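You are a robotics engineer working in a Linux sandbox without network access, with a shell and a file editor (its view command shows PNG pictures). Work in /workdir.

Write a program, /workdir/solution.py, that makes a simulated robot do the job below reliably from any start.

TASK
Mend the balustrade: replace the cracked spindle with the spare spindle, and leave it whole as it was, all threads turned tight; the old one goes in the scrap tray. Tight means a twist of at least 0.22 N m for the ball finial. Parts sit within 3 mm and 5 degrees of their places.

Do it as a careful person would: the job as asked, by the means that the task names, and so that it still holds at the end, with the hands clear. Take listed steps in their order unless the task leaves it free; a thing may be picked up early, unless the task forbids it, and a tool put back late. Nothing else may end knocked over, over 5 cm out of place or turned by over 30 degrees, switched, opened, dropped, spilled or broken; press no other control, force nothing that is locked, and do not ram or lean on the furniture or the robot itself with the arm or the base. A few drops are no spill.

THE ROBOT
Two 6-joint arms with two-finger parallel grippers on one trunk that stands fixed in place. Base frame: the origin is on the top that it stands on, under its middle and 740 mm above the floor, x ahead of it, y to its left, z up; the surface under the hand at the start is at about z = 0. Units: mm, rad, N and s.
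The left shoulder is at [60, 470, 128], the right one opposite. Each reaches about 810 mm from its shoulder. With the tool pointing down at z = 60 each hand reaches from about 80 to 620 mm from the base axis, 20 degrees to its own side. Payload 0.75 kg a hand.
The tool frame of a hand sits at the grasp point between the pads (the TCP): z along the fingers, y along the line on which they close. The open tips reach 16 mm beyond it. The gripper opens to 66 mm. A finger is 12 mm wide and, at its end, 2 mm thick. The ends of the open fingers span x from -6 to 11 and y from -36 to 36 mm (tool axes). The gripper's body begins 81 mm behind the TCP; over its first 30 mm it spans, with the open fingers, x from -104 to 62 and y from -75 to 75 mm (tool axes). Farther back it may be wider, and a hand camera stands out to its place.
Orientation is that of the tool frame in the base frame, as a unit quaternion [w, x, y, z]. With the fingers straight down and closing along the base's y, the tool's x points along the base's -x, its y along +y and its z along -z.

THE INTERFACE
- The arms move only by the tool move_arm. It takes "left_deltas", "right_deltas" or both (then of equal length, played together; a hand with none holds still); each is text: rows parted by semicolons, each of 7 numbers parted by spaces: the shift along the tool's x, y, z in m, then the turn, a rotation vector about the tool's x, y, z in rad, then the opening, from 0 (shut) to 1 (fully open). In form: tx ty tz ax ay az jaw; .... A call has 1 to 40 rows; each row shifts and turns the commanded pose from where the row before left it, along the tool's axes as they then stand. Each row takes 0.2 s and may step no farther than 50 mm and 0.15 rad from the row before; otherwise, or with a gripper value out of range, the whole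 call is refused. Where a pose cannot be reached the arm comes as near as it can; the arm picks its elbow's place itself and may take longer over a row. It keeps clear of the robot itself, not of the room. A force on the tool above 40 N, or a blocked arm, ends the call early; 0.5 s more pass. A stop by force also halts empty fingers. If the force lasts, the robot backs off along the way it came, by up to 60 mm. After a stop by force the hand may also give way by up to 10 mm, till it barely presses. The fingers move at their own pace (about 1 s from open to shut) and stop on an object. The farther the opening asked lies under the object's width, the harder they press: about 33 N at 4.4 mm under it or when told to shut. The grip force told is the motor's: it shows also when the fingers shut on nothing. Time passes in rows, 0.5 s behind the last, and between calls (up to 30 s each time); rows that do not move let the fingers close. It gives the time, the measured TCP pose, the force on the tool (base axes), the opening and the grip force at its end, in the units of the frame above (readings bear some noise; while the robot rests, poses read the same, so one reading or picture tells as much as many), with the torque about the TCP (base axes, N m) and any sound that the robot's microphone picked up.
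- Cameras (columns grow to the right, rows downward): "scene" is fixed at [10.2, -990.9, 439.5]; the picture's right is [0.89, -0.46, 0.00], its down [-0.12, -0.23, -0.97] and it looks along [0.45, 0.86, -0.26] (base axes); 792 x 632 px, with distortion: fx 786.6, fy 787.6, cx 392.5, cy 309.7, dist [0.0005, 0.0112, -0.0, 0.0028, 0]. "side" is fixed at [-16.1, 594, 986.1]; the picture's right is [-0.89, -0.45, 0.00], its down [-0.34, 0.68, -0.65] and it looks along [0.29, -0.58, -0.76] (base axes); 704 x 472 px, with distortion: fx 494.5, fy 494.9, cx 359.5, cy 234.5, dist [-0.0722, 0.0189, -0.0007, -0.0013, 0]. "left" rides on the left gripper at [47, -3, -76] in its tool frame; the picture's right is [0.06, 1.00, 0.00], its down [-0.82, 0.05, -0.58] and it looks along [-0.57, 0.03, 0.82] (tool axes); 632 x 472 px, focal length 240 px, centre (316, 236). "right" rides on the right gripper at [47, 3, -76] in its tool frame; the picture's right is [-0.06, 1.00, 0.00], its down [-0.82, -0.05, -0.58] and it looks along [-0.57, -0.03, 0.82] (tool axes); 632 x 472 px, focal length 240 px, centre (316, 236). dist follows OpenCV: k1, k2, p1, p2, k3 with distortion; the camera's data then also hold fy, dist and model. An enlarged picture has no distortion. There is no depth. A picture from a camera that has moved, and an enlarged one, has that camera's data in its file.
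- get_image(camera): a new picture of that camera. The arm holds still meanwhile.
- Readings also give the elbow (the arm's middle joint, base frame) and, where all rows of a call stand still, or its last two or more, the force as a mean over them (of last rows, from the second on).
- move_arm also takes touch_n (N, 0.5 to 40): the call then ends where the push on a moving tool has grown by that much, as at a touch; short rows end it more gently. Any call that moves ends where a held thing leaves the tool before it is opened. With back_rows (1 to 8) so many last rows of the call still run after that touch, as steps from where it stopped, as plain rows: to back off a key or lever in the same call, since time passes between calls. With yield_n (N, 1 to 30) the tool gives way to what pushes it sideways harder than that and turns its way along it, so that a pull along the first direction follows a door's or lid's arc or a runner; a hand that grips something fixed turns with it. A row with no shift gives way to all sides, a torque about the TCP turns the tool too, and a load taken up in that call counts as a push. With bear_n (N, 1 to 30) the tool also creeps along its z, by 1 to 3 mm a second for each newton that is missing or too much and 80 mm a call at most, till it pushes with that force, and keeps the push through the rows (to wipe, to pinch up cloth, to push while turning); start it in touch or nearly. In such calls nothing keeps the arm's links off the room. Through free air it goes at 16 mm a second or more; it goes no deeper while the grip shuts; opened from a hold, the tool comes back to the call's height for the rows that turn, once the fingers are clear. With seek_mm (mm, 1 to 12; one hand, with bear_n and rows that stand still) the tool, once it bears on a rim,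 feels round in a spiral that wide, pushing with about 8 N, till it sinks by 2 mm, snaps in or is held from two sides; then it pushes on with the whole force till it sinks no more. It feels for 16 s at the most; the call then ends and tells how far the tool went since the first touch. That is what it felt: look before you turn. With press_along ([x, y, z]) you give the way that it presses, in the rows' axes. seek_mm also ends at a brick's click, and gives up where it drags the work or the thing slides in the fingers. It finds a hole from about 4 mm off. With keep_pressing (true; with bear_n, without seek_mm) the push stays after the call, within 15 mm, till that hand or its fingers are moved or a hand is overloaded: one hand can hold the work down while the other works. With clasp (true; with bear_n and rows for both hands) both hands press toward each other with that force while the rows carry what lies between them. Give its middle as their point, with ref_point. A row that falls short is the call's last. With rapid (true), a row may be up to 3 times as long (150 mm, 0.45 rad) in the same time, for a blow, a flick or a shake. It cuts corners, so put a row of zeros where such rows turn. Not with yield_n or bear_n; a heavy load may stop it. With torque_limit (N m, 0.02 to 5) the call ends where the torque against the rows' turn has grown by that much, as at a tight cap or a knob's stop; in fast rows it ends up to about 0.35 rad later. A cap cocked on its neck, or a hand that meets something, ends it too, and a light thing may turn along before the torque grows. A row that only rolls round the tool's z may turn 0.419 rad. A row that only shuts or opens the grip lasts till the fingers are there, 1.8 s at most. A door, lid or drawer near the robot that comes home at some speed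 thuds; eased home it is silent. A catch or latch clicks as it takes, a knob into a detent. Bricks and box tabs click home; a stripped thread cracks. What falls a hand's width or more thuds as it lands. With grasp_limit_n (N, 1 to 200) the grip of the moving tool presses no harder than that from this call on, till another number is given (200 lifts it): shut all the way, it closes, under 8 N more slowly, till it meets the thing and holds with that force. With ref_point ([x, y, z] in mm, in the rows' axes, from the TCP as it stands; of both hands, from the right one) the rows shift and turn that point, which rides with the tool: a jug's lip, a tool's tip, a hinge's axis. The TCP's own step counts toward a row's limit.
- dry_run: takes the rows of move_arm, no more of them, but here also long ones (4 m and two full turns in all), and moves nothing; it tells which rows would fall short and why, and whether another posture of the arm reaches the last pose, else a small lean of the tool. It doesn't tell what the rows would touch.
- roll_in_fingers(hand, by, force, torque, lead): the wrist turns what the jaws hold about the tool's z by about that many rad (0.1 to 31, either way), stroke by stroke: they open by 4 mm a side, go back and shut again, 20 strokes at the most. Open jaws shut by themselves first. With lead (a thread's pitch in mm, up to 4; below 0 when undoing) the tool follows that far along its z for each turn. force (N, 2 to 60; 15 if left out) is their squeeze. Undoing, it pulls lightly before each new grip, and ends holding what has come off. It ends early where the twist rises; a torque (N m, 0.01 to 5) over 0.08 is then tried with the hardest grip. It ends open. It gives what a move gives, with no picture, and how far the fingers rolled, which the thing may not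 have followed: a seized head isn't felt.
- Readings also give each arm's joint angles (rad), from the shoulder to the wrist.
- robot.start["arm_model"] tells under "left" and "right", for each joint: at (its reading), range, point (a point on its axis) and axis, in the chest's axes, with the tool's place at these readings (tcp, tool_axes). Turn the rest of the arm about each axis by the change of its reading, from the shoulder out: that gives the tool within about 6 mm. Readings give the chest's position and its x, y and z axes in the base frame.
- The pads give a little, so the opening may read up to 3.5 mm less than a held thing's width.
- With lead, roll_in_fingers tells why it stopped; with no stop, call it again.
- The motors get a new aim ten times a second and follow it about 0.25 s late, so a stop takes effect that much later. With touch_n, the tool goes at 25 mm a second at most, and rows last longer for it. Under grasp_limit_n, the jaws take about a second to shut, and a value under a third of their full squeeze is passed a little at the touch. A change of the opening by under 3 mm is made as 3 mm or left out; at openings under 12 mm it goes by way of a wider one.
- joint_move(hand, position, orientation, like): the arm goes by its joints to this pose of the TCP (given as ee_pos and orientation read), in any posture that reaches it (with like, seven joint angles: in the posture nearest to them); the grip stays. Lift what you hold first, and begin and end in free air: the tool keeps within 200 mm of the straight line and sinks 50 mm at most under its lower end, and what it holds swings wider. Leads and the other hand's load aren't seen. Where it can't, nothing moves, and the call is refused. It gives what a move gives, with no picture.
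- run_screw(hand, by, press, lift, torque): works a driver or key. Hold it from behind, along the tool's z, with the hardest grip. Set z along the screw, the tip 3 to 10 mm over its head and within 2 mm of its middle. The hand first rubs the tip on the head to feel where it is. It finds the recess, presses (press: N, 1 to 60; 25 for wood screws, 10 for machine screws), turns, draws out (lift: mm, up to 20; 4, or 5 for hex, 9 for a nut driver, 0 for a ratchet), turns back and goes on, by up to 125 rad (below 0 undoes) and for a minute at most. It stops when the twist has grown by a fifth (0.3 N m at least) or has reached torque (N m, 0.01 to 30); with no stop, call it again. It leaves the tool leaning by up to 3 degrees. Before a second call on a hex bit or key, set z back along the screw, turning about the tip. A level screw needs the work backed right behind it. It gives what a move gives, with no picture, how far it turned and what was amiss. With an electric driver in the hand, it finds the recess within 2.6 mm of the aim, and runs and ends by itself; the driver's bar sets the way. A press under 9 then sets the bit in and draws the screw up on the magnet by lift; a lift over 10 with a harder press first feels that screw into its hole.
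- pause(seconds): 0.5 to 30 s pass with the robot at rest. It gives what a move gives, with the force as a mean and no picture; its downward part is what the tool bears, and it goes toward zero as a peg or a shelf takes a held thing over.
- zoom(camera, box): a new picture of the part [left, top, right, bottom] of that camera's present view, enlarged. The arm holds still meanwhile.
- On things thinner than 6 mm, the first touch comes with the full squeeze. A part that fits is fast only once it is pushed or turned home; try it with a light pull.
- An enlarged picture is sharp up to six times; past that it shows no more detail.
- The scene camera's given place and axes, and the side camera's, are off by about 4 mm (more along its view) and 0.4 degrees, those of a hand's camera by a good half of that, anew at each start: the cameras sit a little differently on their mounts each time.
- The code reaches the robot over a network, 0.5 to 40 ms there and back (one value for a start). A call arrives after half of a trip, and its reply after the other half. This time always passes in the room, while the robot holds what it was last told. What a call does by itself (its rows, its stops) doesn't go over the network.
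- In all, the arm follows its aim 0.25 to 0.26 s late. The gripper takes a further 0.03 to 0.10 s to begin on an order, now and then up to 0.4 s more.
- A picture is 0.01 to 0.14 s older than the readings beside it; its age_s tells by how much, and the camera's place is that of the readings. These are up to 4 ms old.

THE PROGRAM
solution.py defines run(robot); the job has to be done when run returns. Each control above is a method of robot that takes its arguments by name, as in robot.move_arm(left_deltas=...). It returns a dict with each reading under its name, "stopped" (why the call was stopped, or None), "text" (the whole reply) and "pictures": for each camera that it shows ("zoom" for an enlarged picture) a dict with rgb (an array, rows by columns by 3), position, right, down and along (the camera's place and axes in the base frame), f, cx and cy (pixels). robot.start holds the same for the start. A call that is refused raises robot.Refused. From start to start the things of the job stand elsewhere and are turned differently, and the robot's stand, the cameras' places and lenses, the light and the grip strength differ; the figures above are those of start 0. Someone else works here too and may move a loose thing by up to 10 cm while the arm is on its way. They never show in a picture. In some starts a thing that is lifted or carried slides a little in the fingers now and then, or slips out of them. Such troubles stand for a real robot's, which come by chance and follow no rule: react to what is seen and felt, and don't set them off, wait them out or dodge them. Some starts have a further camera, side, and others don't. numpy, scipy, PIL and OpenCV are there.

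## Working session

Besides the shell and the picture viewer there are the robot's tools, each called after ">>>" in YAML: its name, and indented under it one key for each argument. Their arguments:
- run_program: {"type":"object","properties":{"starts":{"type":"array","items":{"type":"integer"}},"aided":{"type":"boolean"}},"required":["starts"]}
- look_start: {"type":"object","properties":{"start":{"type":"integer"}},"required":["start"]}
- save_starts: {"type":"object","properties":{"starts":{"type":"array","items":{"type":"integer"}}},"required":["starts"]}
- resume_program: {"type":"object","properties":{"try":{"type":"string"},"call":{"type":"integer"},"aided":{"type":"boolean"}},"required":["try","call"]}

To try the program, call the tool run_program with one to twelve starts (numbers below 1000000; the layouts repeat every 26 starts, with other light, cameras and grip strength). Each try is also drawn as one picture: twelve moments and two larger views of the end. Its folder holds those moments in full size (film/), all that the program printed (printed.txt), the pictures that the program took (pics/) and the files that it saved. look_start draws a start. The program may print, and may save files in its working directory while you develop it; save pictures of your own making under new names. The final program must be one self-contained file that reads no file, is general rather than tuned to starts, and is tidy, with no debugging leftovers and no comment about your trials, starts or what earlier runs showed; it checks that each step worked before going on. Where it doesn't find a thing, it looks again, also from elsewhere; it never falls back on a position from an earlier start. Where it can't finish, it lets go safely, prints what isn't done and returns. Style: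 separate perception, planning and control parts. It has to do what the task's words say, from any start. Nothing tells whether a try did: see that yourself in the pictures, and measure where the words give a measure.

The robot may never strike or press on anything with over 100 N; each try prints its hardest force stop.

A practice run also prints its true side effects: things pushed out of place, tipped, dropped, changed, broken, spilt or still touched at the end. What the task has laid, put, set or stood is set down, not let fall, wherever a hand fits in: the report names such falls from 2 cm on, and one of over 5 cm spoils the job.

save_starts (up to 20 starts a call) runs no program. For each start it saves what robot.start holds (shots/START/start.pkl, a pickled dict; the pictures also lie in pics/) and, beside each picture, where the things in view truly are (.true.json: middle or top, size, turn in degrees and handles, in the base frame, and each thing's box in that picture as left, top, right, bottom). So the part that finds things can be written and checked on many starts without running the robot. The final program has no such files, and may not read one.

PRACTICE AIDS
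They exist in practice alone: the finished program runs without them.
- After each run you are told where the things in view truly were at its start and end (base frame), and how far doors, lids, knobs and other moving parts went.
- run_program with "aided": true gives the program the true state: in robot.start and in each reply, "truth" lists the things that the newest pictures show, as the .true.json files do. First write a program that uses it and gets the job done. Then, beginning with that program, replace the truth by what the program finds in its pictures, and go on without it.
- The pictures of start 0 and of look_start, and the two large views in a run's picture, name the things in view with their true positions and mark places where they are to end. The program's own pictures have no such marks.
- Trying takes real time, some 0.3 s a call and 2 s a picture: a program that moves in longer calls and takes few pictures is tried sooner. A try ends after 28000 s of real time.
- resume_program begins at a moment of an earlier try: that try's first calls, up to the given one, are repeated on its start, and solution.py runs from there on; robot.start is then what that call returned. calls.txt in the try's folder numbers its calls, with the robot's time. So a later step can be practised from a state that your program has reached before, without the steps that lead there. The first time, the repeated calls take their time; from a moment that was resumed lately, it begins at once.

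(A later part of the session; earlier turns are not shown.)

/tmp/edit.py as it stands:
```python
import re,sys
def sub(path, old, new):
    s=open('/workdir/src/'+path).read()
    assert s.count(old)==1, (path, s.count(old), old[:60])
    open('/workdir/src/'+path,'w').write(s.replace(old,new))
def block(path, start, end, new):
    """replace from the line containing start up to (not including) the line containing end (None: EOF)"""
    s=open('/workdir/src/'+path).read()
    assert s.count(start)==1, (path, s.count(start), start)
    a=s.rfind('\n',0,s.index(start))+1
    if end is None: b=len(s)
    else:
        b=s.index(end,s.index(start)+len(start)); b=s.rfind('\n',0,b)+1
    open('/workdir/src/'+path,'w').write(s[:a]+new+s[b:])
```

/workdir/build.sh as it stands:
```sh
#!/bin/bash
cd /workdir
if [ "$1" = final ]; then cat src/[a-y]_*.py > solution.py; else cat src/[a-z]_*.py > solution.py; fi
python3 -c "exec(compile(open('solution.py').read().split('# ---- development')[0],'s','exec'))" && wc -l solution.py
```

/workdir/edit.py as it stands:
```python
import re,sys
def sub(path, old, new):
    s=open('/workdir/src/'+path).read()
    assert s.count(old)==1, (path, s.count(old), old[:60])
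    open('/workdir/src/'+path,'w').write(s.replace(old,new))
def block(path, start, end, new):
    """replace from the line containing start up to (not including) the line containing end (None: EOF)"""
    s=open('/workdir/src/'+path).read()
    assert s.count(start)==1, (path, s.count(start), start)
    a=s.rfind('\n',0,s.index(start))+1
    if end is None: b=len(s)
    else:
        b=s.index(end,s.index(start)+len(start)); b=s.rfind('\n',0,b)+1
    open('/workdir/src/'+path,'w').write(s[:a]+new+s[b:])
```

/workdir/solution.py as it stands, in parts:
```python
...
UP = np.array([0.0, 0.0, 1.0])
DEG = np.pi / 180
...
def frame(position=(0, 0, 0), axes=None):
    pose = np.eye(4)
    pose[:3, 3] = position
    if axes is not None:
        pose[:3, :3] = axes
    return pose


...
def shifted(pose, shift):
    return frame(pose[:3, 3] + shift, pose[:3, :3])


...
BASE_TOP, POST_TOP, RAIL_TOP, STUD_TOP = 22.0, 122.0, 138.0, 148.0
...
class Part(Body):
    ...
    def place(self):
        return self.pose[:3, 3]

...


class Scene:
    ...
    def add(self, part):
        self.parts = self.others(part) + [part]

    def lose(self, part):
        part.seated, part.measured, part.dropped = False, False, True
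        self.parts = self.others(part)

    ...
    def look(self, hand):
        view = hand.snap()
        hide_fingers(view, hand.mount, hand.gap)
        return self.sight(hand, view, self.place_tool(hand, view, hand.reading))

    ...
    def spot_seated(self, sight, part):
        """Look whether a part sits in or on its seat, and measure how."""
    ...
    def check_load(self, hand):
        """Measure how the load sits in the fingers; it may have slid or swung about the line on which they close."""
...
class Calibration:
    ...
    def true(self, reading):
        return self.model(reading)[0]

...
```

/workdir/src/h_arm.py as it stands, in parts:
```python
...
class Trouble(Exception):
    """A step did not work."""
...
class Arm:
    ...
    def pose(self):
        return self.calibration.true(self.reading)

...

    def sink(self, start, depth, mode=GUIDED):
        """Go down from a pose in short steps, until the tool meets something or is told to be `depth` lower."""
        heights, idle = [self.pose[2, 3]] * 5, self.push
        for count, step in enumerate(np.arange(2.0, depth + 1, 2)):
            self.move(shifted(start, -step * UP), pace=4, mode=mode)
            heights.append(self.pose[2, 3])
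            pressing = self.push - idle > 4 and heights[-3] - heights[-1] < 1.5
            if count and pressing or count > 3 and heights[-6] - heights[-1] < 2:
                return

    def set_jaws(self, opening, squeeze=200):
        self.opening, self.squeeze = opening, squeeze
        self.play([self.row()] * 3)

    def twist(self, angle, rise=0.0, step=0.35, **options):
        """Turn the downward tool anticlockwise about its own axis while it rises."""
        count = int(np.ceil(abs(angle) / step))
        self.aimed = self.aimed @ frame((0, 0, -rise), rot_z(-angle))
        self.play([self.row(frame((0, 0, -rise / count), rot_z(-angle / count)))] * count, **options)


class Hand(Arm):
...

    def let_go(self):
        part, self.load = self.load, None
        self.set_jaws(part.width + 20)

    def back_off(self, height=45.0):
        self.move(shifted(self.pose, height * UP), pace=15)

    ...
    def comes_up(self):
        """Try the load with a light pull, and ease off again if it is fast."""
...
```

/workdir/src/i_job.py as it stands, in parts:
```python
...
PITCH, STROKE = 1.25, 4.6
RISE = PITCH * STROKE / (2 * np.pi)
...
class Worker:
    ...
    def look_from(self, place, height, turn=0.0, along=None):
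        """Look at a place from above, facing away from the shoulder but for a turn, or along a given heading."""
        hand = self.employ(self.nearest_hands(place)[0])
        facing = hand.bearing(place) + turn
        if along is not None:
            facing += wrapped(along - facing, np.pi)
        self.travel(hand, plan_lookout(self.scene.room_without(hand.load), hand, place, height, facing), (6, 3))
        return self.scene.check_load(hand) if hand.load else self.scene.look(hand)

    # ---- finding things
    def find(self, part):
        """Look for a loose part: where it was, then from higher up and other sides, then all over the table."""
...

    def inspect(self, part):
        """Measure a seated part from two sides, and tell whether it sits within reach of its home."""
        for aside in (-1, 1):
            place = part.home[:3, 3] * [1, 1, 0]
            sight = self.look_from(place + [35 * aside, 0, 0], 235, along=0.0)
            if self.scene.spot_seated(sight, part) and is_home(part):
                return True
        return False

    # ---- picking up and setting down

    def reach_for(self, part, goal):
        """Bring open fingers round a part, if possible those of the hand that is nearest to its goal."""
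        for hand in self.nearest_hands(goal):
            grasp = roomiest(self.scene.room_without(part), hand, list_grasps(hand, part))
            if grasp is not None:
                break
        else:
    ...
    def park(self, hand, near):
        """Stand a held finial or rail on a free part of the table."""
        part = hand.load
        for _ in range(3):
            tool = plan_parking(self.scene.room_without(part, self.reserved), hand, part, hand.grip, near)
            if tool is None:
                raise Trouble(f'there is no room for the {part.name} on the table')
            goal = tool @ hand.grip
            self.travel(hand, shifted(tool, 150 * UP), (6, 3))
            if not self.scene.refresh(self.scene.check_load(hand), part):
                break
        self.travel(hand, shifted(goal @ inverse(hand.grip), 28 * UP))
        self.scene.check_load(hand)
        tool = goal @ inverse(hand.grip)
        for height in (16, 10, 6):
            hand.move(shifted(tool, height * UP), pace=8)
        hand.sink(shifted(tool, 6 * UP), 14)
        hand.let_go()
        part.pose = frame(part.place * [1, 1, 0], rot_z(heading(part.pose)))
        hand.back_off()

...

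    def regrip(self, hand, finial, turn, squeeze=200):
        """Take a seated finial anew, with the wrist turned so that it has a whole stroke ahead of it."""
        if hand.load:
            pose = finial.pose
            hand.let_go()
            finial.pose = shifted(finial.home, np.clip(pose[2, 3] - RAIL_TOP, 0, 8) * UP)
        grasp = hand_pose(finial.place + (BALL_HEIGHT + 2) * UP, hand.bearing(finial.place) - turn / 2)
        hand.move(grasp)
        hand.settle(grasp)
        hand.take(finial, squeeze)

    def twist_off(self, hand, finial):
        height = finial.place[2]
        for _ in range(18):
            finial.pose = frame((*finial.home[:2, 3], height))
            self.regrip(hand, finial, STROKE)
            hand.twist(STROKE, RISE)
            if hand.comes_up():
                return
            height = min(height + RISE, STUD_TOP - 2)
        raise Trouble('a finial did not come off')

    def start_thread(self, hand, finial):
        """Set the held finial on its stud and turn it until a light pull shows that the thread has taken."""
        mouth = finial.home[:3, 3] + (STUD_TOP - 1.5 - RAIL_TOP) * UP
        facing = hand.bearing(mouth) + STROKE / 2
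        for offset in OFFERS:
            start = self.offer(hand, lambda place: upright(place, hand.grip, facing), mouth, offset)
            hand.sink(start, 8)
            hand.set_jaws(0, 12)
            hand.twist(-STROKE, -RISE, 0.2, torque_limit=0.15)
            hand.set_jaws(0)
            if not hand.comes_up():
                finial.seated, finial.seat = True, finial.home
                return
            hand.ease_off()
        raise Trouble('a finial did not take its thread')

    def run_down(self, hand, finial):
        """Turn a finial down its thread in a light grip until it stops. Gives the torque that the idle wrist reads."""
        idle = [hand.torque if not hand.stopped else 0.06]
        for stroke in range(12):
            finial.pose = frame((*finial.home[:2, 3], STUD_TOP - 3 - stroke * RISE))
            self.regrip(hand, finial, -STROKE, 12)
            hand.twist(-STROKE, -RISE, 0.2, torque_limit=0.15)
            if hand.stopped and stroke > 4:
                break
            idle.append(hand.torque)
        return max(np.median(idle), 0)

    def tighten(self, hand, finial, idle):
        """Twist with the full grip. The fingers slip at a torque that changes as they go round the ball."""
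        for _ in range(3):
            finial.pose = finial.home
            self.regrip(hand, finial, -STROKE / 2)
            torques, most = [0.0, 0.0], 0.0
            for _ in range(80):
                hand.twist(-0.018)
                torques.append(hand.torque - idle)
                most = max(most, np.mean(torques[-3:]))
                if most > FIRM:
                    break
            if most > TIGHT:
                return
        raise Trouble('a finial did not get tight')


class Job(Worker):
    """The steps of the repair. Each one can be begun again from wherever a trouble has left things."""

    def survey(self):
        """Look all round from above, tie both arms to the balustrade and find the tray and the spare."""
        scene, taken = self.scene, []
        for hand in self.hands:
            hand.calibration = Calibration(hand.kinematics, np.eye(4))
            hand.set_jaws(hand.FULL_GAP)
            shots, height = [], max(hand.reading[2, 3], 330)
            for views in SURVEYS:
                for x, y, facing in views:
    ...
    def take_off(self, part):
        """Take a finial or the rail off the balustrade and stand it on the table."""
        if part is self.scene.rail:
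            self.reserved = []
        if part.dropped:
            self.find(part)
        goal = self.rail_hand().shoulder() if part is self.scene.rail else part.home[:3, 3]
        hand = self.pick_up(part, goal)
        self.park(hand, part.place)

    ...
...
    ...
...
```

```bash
                scene.spare.home = scene.cracked.home
                return
        raise Trouble('the cracked spindle could not be told from the others')

    def discard(self):
        scene, cracked, tray = self.scene, self.scene.cracked, self.scene.tray
        if cracked.dropped and self.in_tray(cracked):
            return
        hand = self.pick_up(cracked, tray.place)
        if hand is not self.nearest_hands(tray.place)[0]:
            self.pass_on(hand, tray.place)
        self.find(tray)
        self.lay(hand, [shifted(tray.pose, TRAY_FLOOR * UP)])
        if not self.in_tray(cracked):
            raise Trouble('the cracked spindle does not lie in the tray')

    def in_tray(self, part):
        tray = self.scene.tray
        self.find(tray)
        self.find(part)
        ends = apply(inverse(tray.pose) @ part.pose, [-TENON * UP, 111 * UP])
        return bool(np.all(np.abs(ends) < [62, 102, 40]))

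    def fit_spare(self):
        spare = self.scene.spare
        hand = self.pick_up(spare, spare.home[:3, 3] + 30 * unit(self.scene.block.place))
        mouth = spare.home[:3, 3] + TENON * UP
        stance = roomiest(self.scene.room_without(spare), hand,
                          [upright(spare.home[:3, 3], hand.grip, hand.inward() + turn) for turn in TURNS], 60)
        if stance is None:
            self.pass_on(hand, mouth)
        facing = facing_of(stance)
        self.travel(hand, upright(mouth + 18 * UP, hand.grip, facing))
        spare.seat = spare.home
        for offset in OFFERS:
            hand.sink(self.offer(hand, lambda place: upright(place, hand.grip, facing), mouth, offset), 26)
            if spare.place[2] < BASE_TOP + TENON / 2:
                break
            hand.ease_off()
        else:
            raise Trouble('the spare spindle did not go into its hole')
        hand.let_go()
        spare.pose, spare.seated = spare.home, True
        hand.back_off(55)
        if not self.inspect(spare):
            raise Trouble('the spare spindle does not stand in its place')

    def fit_rail(self):
        rail = self.scene.rail
        hand = self.pick_up(rail, self.rail_hand().shoulder())
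        turns = [turn for turn in (0, np.pi) if hand.reaches(frame(175 * UP, rot_z(turn)) @ inverse(hand.grip))]
        if not turns:
            self.pass_on(hand, rail.home[:3, 3])
        rail.seat = frame(POST_TOP * UP, rot_z(turns[0]))

        def target(place):
            return frame(place, rail.seat[:3, :3]) @ inverse(hand.grip)

        def highest():
            self.scene.check_load(hand)
            return apply(rail.pose, [[0, y, 0] for y in POSTS])[:, 2].max()

        self.travel(hand, target((STUD_TOP + 18) * UP))
        for offset in OFFERS:
            hand.sink(self.offer(hand, target, STUD_TOP * UP, offset), 8, STEERED)
            if highest() < STUD_TOP - 1:
                break
            hand.ease_off()
        else:
            raise Trouble('the rail did not find the studs')
        rail.seated = True
        hand.sink(hand.calibration.true(hand.aimed), 32, BLIND)
        hand.let_go()
        hand.back_off()
        if not self.inspect(rail):
            raise Trouble('the rail did not go home')

    def fit_finial(self, finial):
        home = finial.home[:3, 3]
        hand = self.pick_up(finial, home)
        while (hand.grip[2, 2] > -np.cos(12 * DEG)):
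            self.park(hand, finial.place)
            hand = self.pick_up(finial, home)
        above = upright(home + 28 * UP, hand.grip, -np.sign(home[1]) * 90 * DEG)
        if not hand.reaches(above):
            self.pass_on(hand, home)
        self.travel(hand, above)
        self.scene.check_load(hand)
        self.start_thread(hand, finial)
        idle = self.run_down(hand, finial)
        hand.let_go()
        hand.back_off()
        if not self.inspect(finial):
            raise Trouble('a finial did not run down to the rail')
        self.tighten(self.reach_for(finial, home), finial, idle)
        hand.let_go()
        finial.pose = finial.home
        hand.back_off()

    def steps(self):
        """What has to be done, as (what it is, method, its arguments)."""
        scene = self.scene
        return [('find the parts', self.survey),
                ('find room for the rail', self.reserve_room),
                *(('unscrew a finial', self.take_off, finial) for finial in scene.finials[::-1]),
                ('lift off the rail', self.take_off, scene.rail),
                ('tell the cracked spindle', self.tell_cracked),
                ('put the cracked spindle in the tray', self.discard),
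                ('fit the spare spindle', self.fit_spare),
                ('put the rail back', self.fit_rail),
                *(('screw a finial on tight', self.fit_finial, finial) for finial in scene.finials)]

    def recover(self, trouble):
        """After a trouble, leave a seated part where it is and bring the hand up out of the work."""
        hand = self.busy
        if isinstance(trouble, Slip):
            self.scene.lose(trouble.part)
        if hand is None:
            return
        if hand.load and hand.load.seated:
            hand.let_go()
        elif not hand.load:
            hand.set_jaws(max(hand.opening, 44))
        hand.back_off(np.clip(215 - hand.pose[2, 3], 0, 45))

    def finish(self):
        """Set down what is still held, and bring the hands clear."""
        hand = self.busy
        if hand and hand.load:
            self.set_down(hand, hand.load.place)
        if hand:
            self.rest(hand)


def attempt(job, robot, step, *arguments, tries=5):
    """Carry out a step, beginning it again after a trouble. Gives the last trouble if it never works."""
    trouble = None
    for _ in range(tries):
        try:
            if trouble:
                job.recover(trouble)
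            step(*arguments)
            return None
        except (Trouble, robot.Refused) as error:
            trouble = error
    return trouble


def run(robot):
    job = Job(robot)
    steps = job.steps()
    for done, (name, *call) in enumerate(steps):
        trouble = attempt(job, robot, *call)
        if trouble:
            print(f'Stopped, as {trouble}. Not done:', '; '.join(step[0] for step in steps[done:]))
            attempt(job, robot, job.recover, trouble, tries=1)
            break
    if attempt(job, robot, job.finish):
        print('The hands could not be brought clear.')
E
cat > /tmp/e3.py <<'E'
exec(open('/workdir/edit.py').read())
sub('h_arm.py','FREE, GUIDED, BLIND = np.ones(6), np.array([1, 1, 0, 1, 1, 1]), np.zeros(6)','FREE, BLIND = np.ones(6), np.zeros(6)\nGUIDED, STEERED = np.array([1, 1, 0, 1, 1, 1]), np.array([1, 1, 0, 0, 0, 1])')
sub('h_arm.py','''        away = point - apply(self.calibration.base(), self.kinematics.shoulder)
''','''        away = point - self.shoulder()
''')
sub('h_arm.py','''    def bearing(self''','''    def shoulder(self):
        return apply(self.calibration.base(), self.kinematics.shoulder)

    def bearing(self''')
sub('g_plan.py','def plan_parking(','''def plan_lookout(room, hand, place, height, facing):
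    """A pose to look at a place from: above it, or as near to that as the arm reaches with room around it."""
    points, back = swept_points(hand.load, hand.grip), -rot_z(hand.bearing(place))[:, 0]
    poses = [hand_pose(place * [1, 1, 0] + (height + lift) * UP + shift * back + [ahead, 0, 0], facing)
             for shift in range(0, 500, 20) for lift, ahead in ((0, 0), (50, 0), (0, 80), (100, 0))]
    return next((pose for pose in poses if hand.reaches(pose) and room.clearance(apply(pose, points)) > 15), hand.pose)


def plan_parking(''')
sub('g_plan.py','def plan_laying(','''def list_beds(room, hand, near, count=12):
    """Free stretches of the table in the hand's reach, the nearest first, as poses whose y runs along them."""
    places, line = room.free_places()[::3], np.outer(np.linspace(-70, 70, 8), [0, 1, 0])
    beds = (frame(place, rot_z(turn)) for place in places[np.argsort(np.linalg.norm(places - near, axis=1))]
            for turn in (0, 90 * DEG))
    beds = (bed for bed in beds
            if room.clearance(apply(bed, line)) > 45 and hand.reaches(hand_pose(bed[:3, 3] + 200 * UP, 0)))
    return [bed for _, bed in zip(range(count), beds)]


def plan_laying(''')
sub('e_scene.py','class Scene:','''def is_home(part):
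    """Whether both ends of a seated part are where they belong."""
    ends = [[0, y, 0] for y in POSTS] if isinstance(part, Rail) else np.zeros((1, 3))
    miss = np.abs(apply(part.pose, ends) - apply(part.seat, ends))
    return bool(np.all(miss < [2.5, 2.5, 4 if isinstance(part, Spindle) else 2])
                and np.allclose(part.seat[:3, 3], part.home[:3, 3]))


class Scene:''')
sub('z_debug.py',"swept_points(hand))","swept_points(hand.load, hand.grip))")
block('z_debug.py','def _a_search','_wrap(Arm, \'twist\'','''def _a_search(out, n0, sight, shapes, *a, **k):
    if out[0][0] > 0.15 and len(shapes) < 9: dbg('  search', shapes[0].stuff, ['%.2f %s %.0f' % (s, P[:3, 3], heading(P) / DEG) for s, P in out if s > 0.15])
_wrap(None, 'search', _a_search)
def _a_load(out, n0, scene, hand):
    p = hand.load; c = apply(p.pose, p.middle); d = difference(hand.grip, _S.get('grip', hand.grip))
    dbg('  load', p.name.split()[0], _f(p.pose), 'corr', d[:3], d[3:] / DEG, 'mid', c, _truth(c)); _S['grip'] = hand.grip
_wrap(Scene, 'check_load', _a_load)
_wrap(Scene, 'greyness', lambda out, n0, *a: dbg('  greyness %.2f' % out))
for _n in ('spot', 'spot_seated', 'confirm'):
    _wrap(Scene, _n, lambda out, n0, scene, sight, p, *a, _n=_n: dbg('  ' + _n, p.name, out, _f(p.pose), 'tilt %.0f mid' % (tilt(p.pose) / DEG), apply(p.pose, p.middle), _truth(apply(p.pose, p.middle))))
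''')
block('z_debug.py',"_trace(Job,","_move = Arm.move",'''for _c in (Worker, Job):
    _trace(_c, [n for n, v in vars(_c).items() if callable(v) and not n.startswith('_') and n not in ('nearest_hands', 'employ', 'travel', 'rest', 'look_from', 'rail_hand', 'steps', 'regrip')])
''')
sub('z_debug.py',"[getattr(x, 'side', '') for x in a[1:2]])","*[getattr(x, 'side', getattr(x, 'name', '')) for x in a[1:2]])")
sub('z_debug.py',"lambda out, n0, hand, part, *a: dbg('  took'","lambda out, n0, hand, part, *a: _S.update(grip=hand.grip) or dbg('  took'")
sub('z_debug.py',"    dbg('END', _truth());","    import os; dbg('END', os.getcwd(), _truth());")
E
python3 /tmp/e3.py && ./build.sh && cat > /tmp/t.py <<'E'
exec(open('/workdir/dev.py').read())
data=pickle.load(open('/tmp/col.pkl','rb'))
names=list(STUFF_TONES)
for k in names:
    T=np.vstack([np.vstack(v) for (kk,n),v in data.items() if kk==k]); row=[]
    for m in names:
        lit,sh=STUFF_TONES[m]/TONE_NOISE; o=T/TONE_NOISE-lit; s=np.clip(o@(sh-lit)/np.sum((sh-lit)**2),0,1); q=np.sum((o-s[:,None]*(sh-lit))**2,-1)
        row.append(np.mean(2/(1+(q/7)**2)-1))
    print(k.ljust(6),np.array(row))
E
python3 /tmp/t.py; python3 -m pyflakes solution.py 2>&1 | head
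```

```text
2004 solution.py
table  [ 0.91 -1.   -0.99 -0.99 -0.97 -1.  ]
wood   [-1.    0.68 -0.8  -0.95 -0.99 -0.94]
dark   [-1.   -0.55  0.65 -0.89 -0.88 -0.95]
pale   [-1.   -0.87 -0.77  0.79 -0.77 -0.99]
grey   [-0.99 -0.97 -0.47 -0.78  0.56 -0.99]
red    [-1.   -0.98 -0.95 -0.98 -0.93  0.56]
python3.13: No module named pyflakes
```

```bash
cd /workdir && cat > /tmp/e4.py <<'E'
exec(open('/workdir/edit.py').read())
sub('i_job.py','''        if part.dropped:
            self.find(part)
        goal''','''        goal''')
sub('i_job.py','''            pose = finial.pose
            hand.let_go()
            finial.pose = shifted(finial.home, np.clip(pose[2, 3] - RAIL_TOP, 0, 8) * UP)
''','''            hand.let_go()
        finial.pose = frame((*finial.home[:2, 3], np.clip(height, RAIL_TOP, STUD_TOP - 2)))
''')
sub('i_job.py','def regrip(self, hand, finial, turn, squeeze=200):','def regrip(self, hand, finial, height, turn, squeeze=200):')
block('i_job.py','    def twist_off(','    def start_thread','''    def twist_off(self, hand, finial):
        height = finial.place[2]
        for stroke in range(18):
            self.regrip(hand, finial, height + stroke * RISE, STROKE)
            hand.twist(STROKE, RISE)
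            if hand.comes_up():
                return
        raise Trouble('a finial did not come off')

''')
sub('i_job.py','''            hand.set_jaws(0, 12)
            hand.twist(-STROKE, -RISE, 0.2, torque_limit=0.15)
            hand.set_jaws(0)
            if not hand.comes_up():
                finial.seated, finial.seat = True, finial.home
                return
''','''            hand.set_jaws(0, 12)
            finial.seated = True
            hand.twist(-STROKE, -RISE, 0.2, torque_limit=0.15)
            hand.set_jaws(0)
            if not hand.comes_up():
                return
            finial.seated = False
''')
block('i_job.py','        idle = [hand.torque if not','    def tighten','''        idle, stops = [], 0
        for stroke in range(11):
            self.regrip(hand, finial, STUD_TOP - 3 - stroke * RISE, -STROKE, 12)
            hand.twist(-STROKE, -RISE, 0.2, torque_limit=0.15)
            idle += [] if hand.stopped else [hand.torque]
            stops = stops + 1 if hand.stopped else 0
            if stops > 1:
                break
        return max(np.median(idle[:6] or [0.1]), 0)

''')
sub('i_job.py','''            finial.pose = finial.home
            self.regrip(hand, finial, -STROKE / 2)''','''            self.regrip(hand, finial, RAIL_TOP, -STROKE / 2)''')
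sub('i_job.py','''        while (hand.grip[2, 2] > -np.cos(12 * DEG)):
''','''        if hand.holds_aslant():
''')
sub('i_job.py','''        hand.sink(shifted(tool, 6 * UP), 14)
        hand.let_go()
''','''        hand.sink(shifted(tool, 6 * UP), 14)
        part.dropped = hand.holds_aslant()
        hand.let_go()
''')
sub('h_arm.py','''    def let_go(self''','''    def holds_aslant(self):
        return self.grip[2, 2] > -np.cos(12 * DEG)

    def let_go(self''')
block('i_job.py','    def inspect(self','    # ---- picking up','''    def inspect(self, part):
        """Measure a seated part, if need be from a second place, and tell whether it sits where it belongs."""
        for aside, height in ((-35, 235), (25, 235)) if isinstance(part, Rail) else ((-90, 205), (-35, 235)):
            sight = self.look_from(part.home[:3, 3] + [aside, 0, 0], height, along=0.0)
            if self.scene.spot_seated(sight, part) and is_home(part):
                return True
        return False

''')
sub('i_job.py','''        return self.scene.check_load(hand) if hand.load else self.scene.look(hand)
''','''        if hand.load:
            return self.scene.check_load(hand)
        hand.set_jaws(hand.FULL_GAP)
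        return self.scene.look(hand)
''')
sub('i_job.py',"hand.sink(hand.calibration.true(hand.aimed), 32, BLIND)","hand.sink(hand.calibration.true(hand.aimed), 30, BLIND, 10)")
sub('h_arm.py',"def sink(self, start, depth, mode=GUIDED):","def sink(self, start, depth, mode=GUIDED, force=4.0):")
sub('h_arm.py',"self.push - idle > 4 and","self.push - idle > force and")
block('i_job.py','    def steps(self','    def finish(self','''    def steps(self):
        """The steps in their order, as (what it does, method, arguments); each is yielded only once it can begin."""
        scene = self.scene
        yield 'find the parts', self.survey
        if scene.tray not in scene.parts or scene.block not in scene.parts:
            return
        yield 'find room for the rail', self.reserve_room
        for finial in scene.finials[::-1]:
            yield 'unscrew a finial', self.take_off, finial
        if any(finial.seated for finial in scene.finials):
            return
        yield 'lift off the rail', self.take_off, scene.rail
        if scene.rail.seated:
            return
        yield 'tell the cracked spindle', self.tell_cracked
        if not scene.cracked:
            return
        yield 'put the cracked spindle in the tray', self.discard
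        if scene.cracked.seated:
            return
        yield 'fit the spare spindle', self.fit_spare
        if not scene.spare.seated:
            return
        yield 'put the rail back', self.fit_rail
        if not scene.rail.seated:
            return
        for finial in scene.finials:
            yield 'screw a finial on tight', self.fit_finial, finial
        self.through = True

    def recover(self, trouble):
        """After a trouble, leave a seated part where it is and bring the hand up out of the work."""
        hand = self.busy
        if isinstance(trouble, Slip):
            self.scene.lose(trouble.part)
        if hand is None:
            return
        if not hand.load:
            hand.set_jaws(max(hand.opening, 44))
        elif hand.load.seated and hand.load.place[2] < hand.load.seat[2, 3] + 10:
            hand.let_go()
        else:
            hand.load.seated = False
        hand.back_off(np.clip(215 - hand.pose[2, 3], 0, 45))

''')
sub('i_job.py','''trouble has left things."""
''','''trouble has left things."""
    through = False
''')
block('i_job.py','def attempt(',None,'''def attempt(job, robot, step, *arguments, tries=5):
    """Carry out a step, beginning it again after each trouble. Gives the last trouble if it never works."""
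    trouble = None
    for tries_left in range(tries, -1, -1):
        try:
            if trouble:
                job.recover(trouble)
            if tries_left:
                step(*arguments)
                return None
        except (Trouble, robot.Refused) as error:
            trouble = error
    return trouble


def run(robot):
    job = Job(robot)
    for name, *call in job.steps():
        trouble = attempt(job, robot, *call)
        if trouble:
            print(f'Not done: {name}, as {trouble}.')
            attempt(job, robot, job.finish)
    if not job.through:
        print('Not done: the later steps, so the balustrade is not mended.')
    if attempt(job, robot, job.finish):
        print('Not done: bring the hands clear.')
''')
E
python3 /tmp/e4.py && ./build.sh && cat > undefined.py <<'E'
import ast,builtins,sys
src=open('/workdir/solution.py').read().split('# ---- development')[0]; t=ast.parse(src)
defined=set(dir(builtins)); used={}; attrs=set(); defs=set()
for n in ast.walk(t):
    if isinstance(n,(ast.FunctionDef,ast.ClassDef)): defined.add(n.name); defs.add(n.name)
    elif isinstance(n,ast.arg): defined.add(n.arg)
    elif isinstance(n,ast.alias): defined.add((n.asname or n.name).split('.')[0])
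    elif isinstance(n,ast.ExceptHandler) and n.name: defined.add(n.name)
    elif isinstance(n,ast.Attribute): attrs.add(n.attr)
    elif isinstance(n,ast.Name):
        if isinstance(n.ctx,ast.Store):
            defined.add(n.id)
            if n.id.isupper(): defs.add(n.id)
        else: used[n.id]=n.lineno
print('undefined',{k:v for k,v in used.items() if k not in defined}); print('unused',[d for d in defs if d not in used and d not in attrs and d not in('run','__init__')])
print('long',[i+1 for i,l in enumerate(src.split('\n')) if len(l)>120])
E
python3 undefined.py
```

```text
2026 solution.py
undefined {}
unused ['on_level']
long [810, 825, 886, 1042, 1166, 1190, 1309]
```

```bash
cd /workdir && wc -l src/*.py && cat src/a_geom.py src/c_models.py
```

```text
   89 src/a_geom.py
  343 src/b_edges.py
  141 src/c_models.py
  110 src/d_search.py
  228 src/e_scene.py
  122 src/f_kin.py
  158 src/g_plan.py
  216 src/h_arm.py
  502 src/i_job.py
  117 src/z_debug.py
 2026 total
"""Mend the balustrade: swap the cracked spindle for the spare one.

The file has four parts: geometry, perception, planning and control, followed by the job itself.
Lengths are in mm and poses are 4 x 4 matrices in the robot's base frame unless stated otherwise.
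"""
import numpy as np
import cv2
from scipy.spatial.transform import Rotation

# ======================================================================================
# Geometry
# ======================================================================================

UP = np.array([0.0, 0.0, 1.0])
DEG = np.pi / 180


def unit(v):
    v = np.asarray(v, float)
    return v / np.maximum(np.linalg.norm(v, axis=-1, keepdims=True), 1e-12)


def rot(vector):
    return cv2.Rodrigues(np.asarray(vector, float))[0]


def rot_z(angle):
    return rot([0, 0, angle])


def rotvec(matrix):
    return Rotation.from_matrix(matrix).as_rotvec()


def frame(position=(0, 0, 0), axes=None):
    pose = np.eye(4)
    pose[:3, 3] = position
    if axes is not None:
        pose[:3, :3] = axes
    return pose


def inverse(pose):
    return frame(-pose[:3, :3].T @ pose[:3, 3], pose[:3, :3].T)


def apply(pose, points):
    return np.asarray(points, float) @ pose[:3, :3].T + pose[:3, 3]


def nudged(pose, step):
    """The pose shifted by step[:3] and turned about its origin by step[3:], in outer axes."""
    return frame(pose[:3, 3] + step[:3], rot(step[3:]) @ pose[:3, :3])


def shifted(pose, shift):
    return frame(pose[:3, 3] + shift, pose[:3, :3])


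def difference(pose, other):
    """The step for which nudged(other, step) is pose."""
    return np.r_[pose[:3, 3] - other[:3, 3], rotvec(pose[:3, :3] @ other[:3, :3].T)]


def spread(shift, turn_degrees):
    """Six standard deviations of a pose."""
    return np.r_[np.broadcast_to(shift, 3), np.broadcast_to(turn_degrees, 3) * DEG]


def heading(pose):
    return np.arctan2(pose[1, 0], pose[0, 0])


def tilt(pose):
    return np.arccos(np.clip(pose[2, 2], -1, 1))


def wrapped(angle, period=2 * np.pi):
    return (angle + period / 2) % period - period / 2


def turning(start, end):
    """The least rotation that takes one direction to another."""
    start, end = unit(start), unit(end)
    axis = np.cross(start, end)
    if np.linalg.norm(axis) < 1e-9:
        return np.eye(3) if start @ end > 0 else rot(np.pi * unit(np.cross(start, [0.6, 0.8, 0.0])))
    return rot(unit(axis) * np.arctan2(np.linalg.norm(axis), start @ end))


# ======================================================================================
# Perception: the gripper and the parts of the job
# ======================================================================================

CAMERA_MOUNTS = {'left': frame((47.4, -2.8, -76.7), rot((-0.4904, -0.4618, 1.4594))),
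                 'right': frame((47.1, 2.9, -76.5), rot((-0.4691, -0.4979, 1.5748)))}
# Straight edges of the finger on the tool's +y side, from its gripping face: tip, far side, back.
FINGER_EDGES = np.array([[[5.8, 0.15, 16.4], [-1.2, 0.0, 15.95]],
                         [[-4.1, 0.66, 10.0], [-23.6, 6.06, -44.0]],
                         [[9.1, 4.5, 10.2], [15.45, 18.26, -21.2]]])
FINGER_HULLS = (np.array([[8.1, 0, 16.5], [-2.1, 0, 16.5], [8, 2, 16.5], [-29.7, 7.5, -61], [-25.7, 8, -71],
                          [22.3, 33, -55], [21.3, 6, -47]]),
                np.array([[x, y, z] for x, z in ((21.3, -46), (29.3, -49), (33.3, -56), (29.3, -69), (-20.7, -69))
                          for y in (6, 38)]))


def finger_points(points, side, gap):
    return points * [1, side, 1] + [0, side * gap / 2, 0]


def hide_fingers(view, mount, gap):
    """Mark the pixels that the hand's own fingers cover."""
    for side in (-1, 1):
        for hull in FINGER_HULLS:
            pixels = view.project(mount, finger_points(hull, side, gap))
            cv2.fillConvexPoly(view.blind, cv2.convexHull(np.round(pixels).astype(np.int32)), 1)
    view.blind = cv2.dilate(view.blind, np.ones((5, 5), np.uint8))


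def fit_mount(views, mount, gap):
    """Where a hand's camera truly sits on its tool, from the edges of the fingers."""
    scale = spread(2.2, 0.2)

    def edges(view, camera, _):
        points, ahead, inside = [], [], []
        for side in (-1, 1):
            for start, end in FINGER_EDGES:
                share = spaced(0, 1, 1.2 / np.linalg.norm(end - start))[:, None]
                points.append(finger_points(start + share * (end - start), side, gap))
                ahead.append(finger_points(start + (share + 0.01) * (end - start), side, gap))
                inside.append(finger_points(np.tile([6, 4, -10], (len(share), 1)), side, gap))
        pixels, ahead, inside = (view.project(camera, np.vstack(p)) for p in (points, ahead, inside))
        across = unit(ahead - pixels)[:, ::-1] * [1, -1]
        across *= np.sign(np.sum(across * (pixels - inside), 1))[:, None]
        return np.zeros(len(pixels), int), np.vstack(points), pixels, across, np.tile([0, 0, -0.8], (len(pixels), 1))

    def layout(values):
        return [nudged(mount, values * scale)] * len(views), [Body([], np.eye(4))]

    fit = fit_outlines(views, layout, 6, (30, 14, 6, 3, 3), edges=edges)
    return nudged(mount, fit.values * scale), fit



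# The work frame lies on the table under the middle of the rail, with y along the rail.
BASE_TOP, POST_TOP, RAIL_TOP, STUD_TOP = 22.0, 122.0, 138.0, 148.0
POSTS, SEATS = (-145.0, 145.0), (-87.0, -29.0, 29.0, 87.0)
BALL_HEIGHT, BALL_RADIUS = 26.3, 17.1
TENON, COLLAR, BLOCK_TOP, TRAY_FLOOR = 13.0, 93.0, 26.0, 4.0
SPINDLE_PROFILE = [(-13, 5), (0, 5), (0, 10.5), (11, 10.5), (15, 6.5), (30, 11), (66, 6), (77, 6), (82, 9), (86, 6),
                   (88, 9.5), (99, 9.5), (99, 5), (108, 5), (111, 2.8)]

FRAME = [Box([20, 0, 11], [100, 350, 22], 'wood'),
         *(Box([24.8, y, 16.75], [48, 39, 33.5], 'pale') for y in (-184.8, 184.8)),
         *(Box([0, y, z], [27, 27, 22], 'wood', False) for y in POSTS for z in (33, 111)),
         *(Lathe([0, y, 0], [(44, 12), (100, 12)], 'wood', False) for y in POSTS),
         *(Lathe([0, y, 0], [(POST_TOP, 4), (STUD_TOP, 4)], 'brass', False) for y in POSTS)]
RAIL = [Box([0, 0, 8], [32, 336, 16], 'wood'), *(Hole([0, y, 16], 5.55) for y in SEATS),
        *(Hole([0, y, 16], 4.55) for y in POSTS)]
FINIAL = [Ball([0, 0, BALL_HEIGHT], BALL_RADIUS, 'dark'), Lathe([0, 0, 0], [(0, 13.3), (8, 13.3), (10, 11)], 'dark')]
BLOCK = [Box([0, 0, 13], [70, 70, 26], 'pale')]
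TRAY = [Box([0, 0, 2], [120, 200, 4], 'red'),
        *(Box([x, 0, 16.5], [3, 200, 33], 'red') for x in (-58.5, 58.5)),
        *(Box([0, y, 16.5], [120, 3, 33], 'red') for y in (-98.5, 98.5))]


# The robot's own post leans back from the origin of its base frame.
POST = [Box([-180, 0, 500], [450, 90, 1000], 'robot')]


def spindle(stuff, foot=0.0):
    return [Lathe([0, 0, foot], SPINDLE_PROFILE, stuff)]


def lying(middle, height, slope):
    """The pose of a round thing that lies on its side."""
    return frame((0, -middle, height), rot([(slope - 90) * DEG, 0, 0]))


class Part(Body):
    """A thing of the job, with what is known of its state.

    `stand` and `falls` are its ways to rest on a level top, as (pose, the turn after which its looks repeat).
    A part is seated while a hole or a stud holds it in place; `seat` is where that is or last was."""
    stand, falls, width = (np.eye(4), 0.0), (), 0.0

    def __init__(self, name, shapes, home=np.eye(4), seated=False):
        super().__init__(shapes, home, measured=seated)
        self.name, self.home, self.seat = name, home, home
        self.seated, self.dropped = seated, False

    @property
    def place(self):
        return self.pose[:3, 3]

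    @property
    def hull(self):
        return np.vstack([shape.hull() for shape in self.shapes])

    @property
    def middle(self):
        return (self.hull.min(0) + self.hull.max(0)) / 2

    @property
    def lies(self):
        return tilt(self.pose) > 45 * DEG

    def rests(self):
        if not self.dropped:
            return [self.stand]
        return [(shifted(pose, level * UP), period) for pose, period in self.falls for level in (0, BASE_TOP)]


class Container(Part):
    def __init__(self, name, shapes, period):
        super().__init__(name, shapes)
        self.stand = (np.eye(4), period)


class Rail(Part):
    stand, width = (np.eye(4), np.pi), 32.0
    falls = (stand,)


class Finial(Part):
    falls, width = (Part.stand, (lying(21, 13.1, 9), 2 * np.pi)), 34.0


class Spindle(Part):
    falls, width = ((lying(49, 10.5, 0), 2 * np.pi),), 19.0
```

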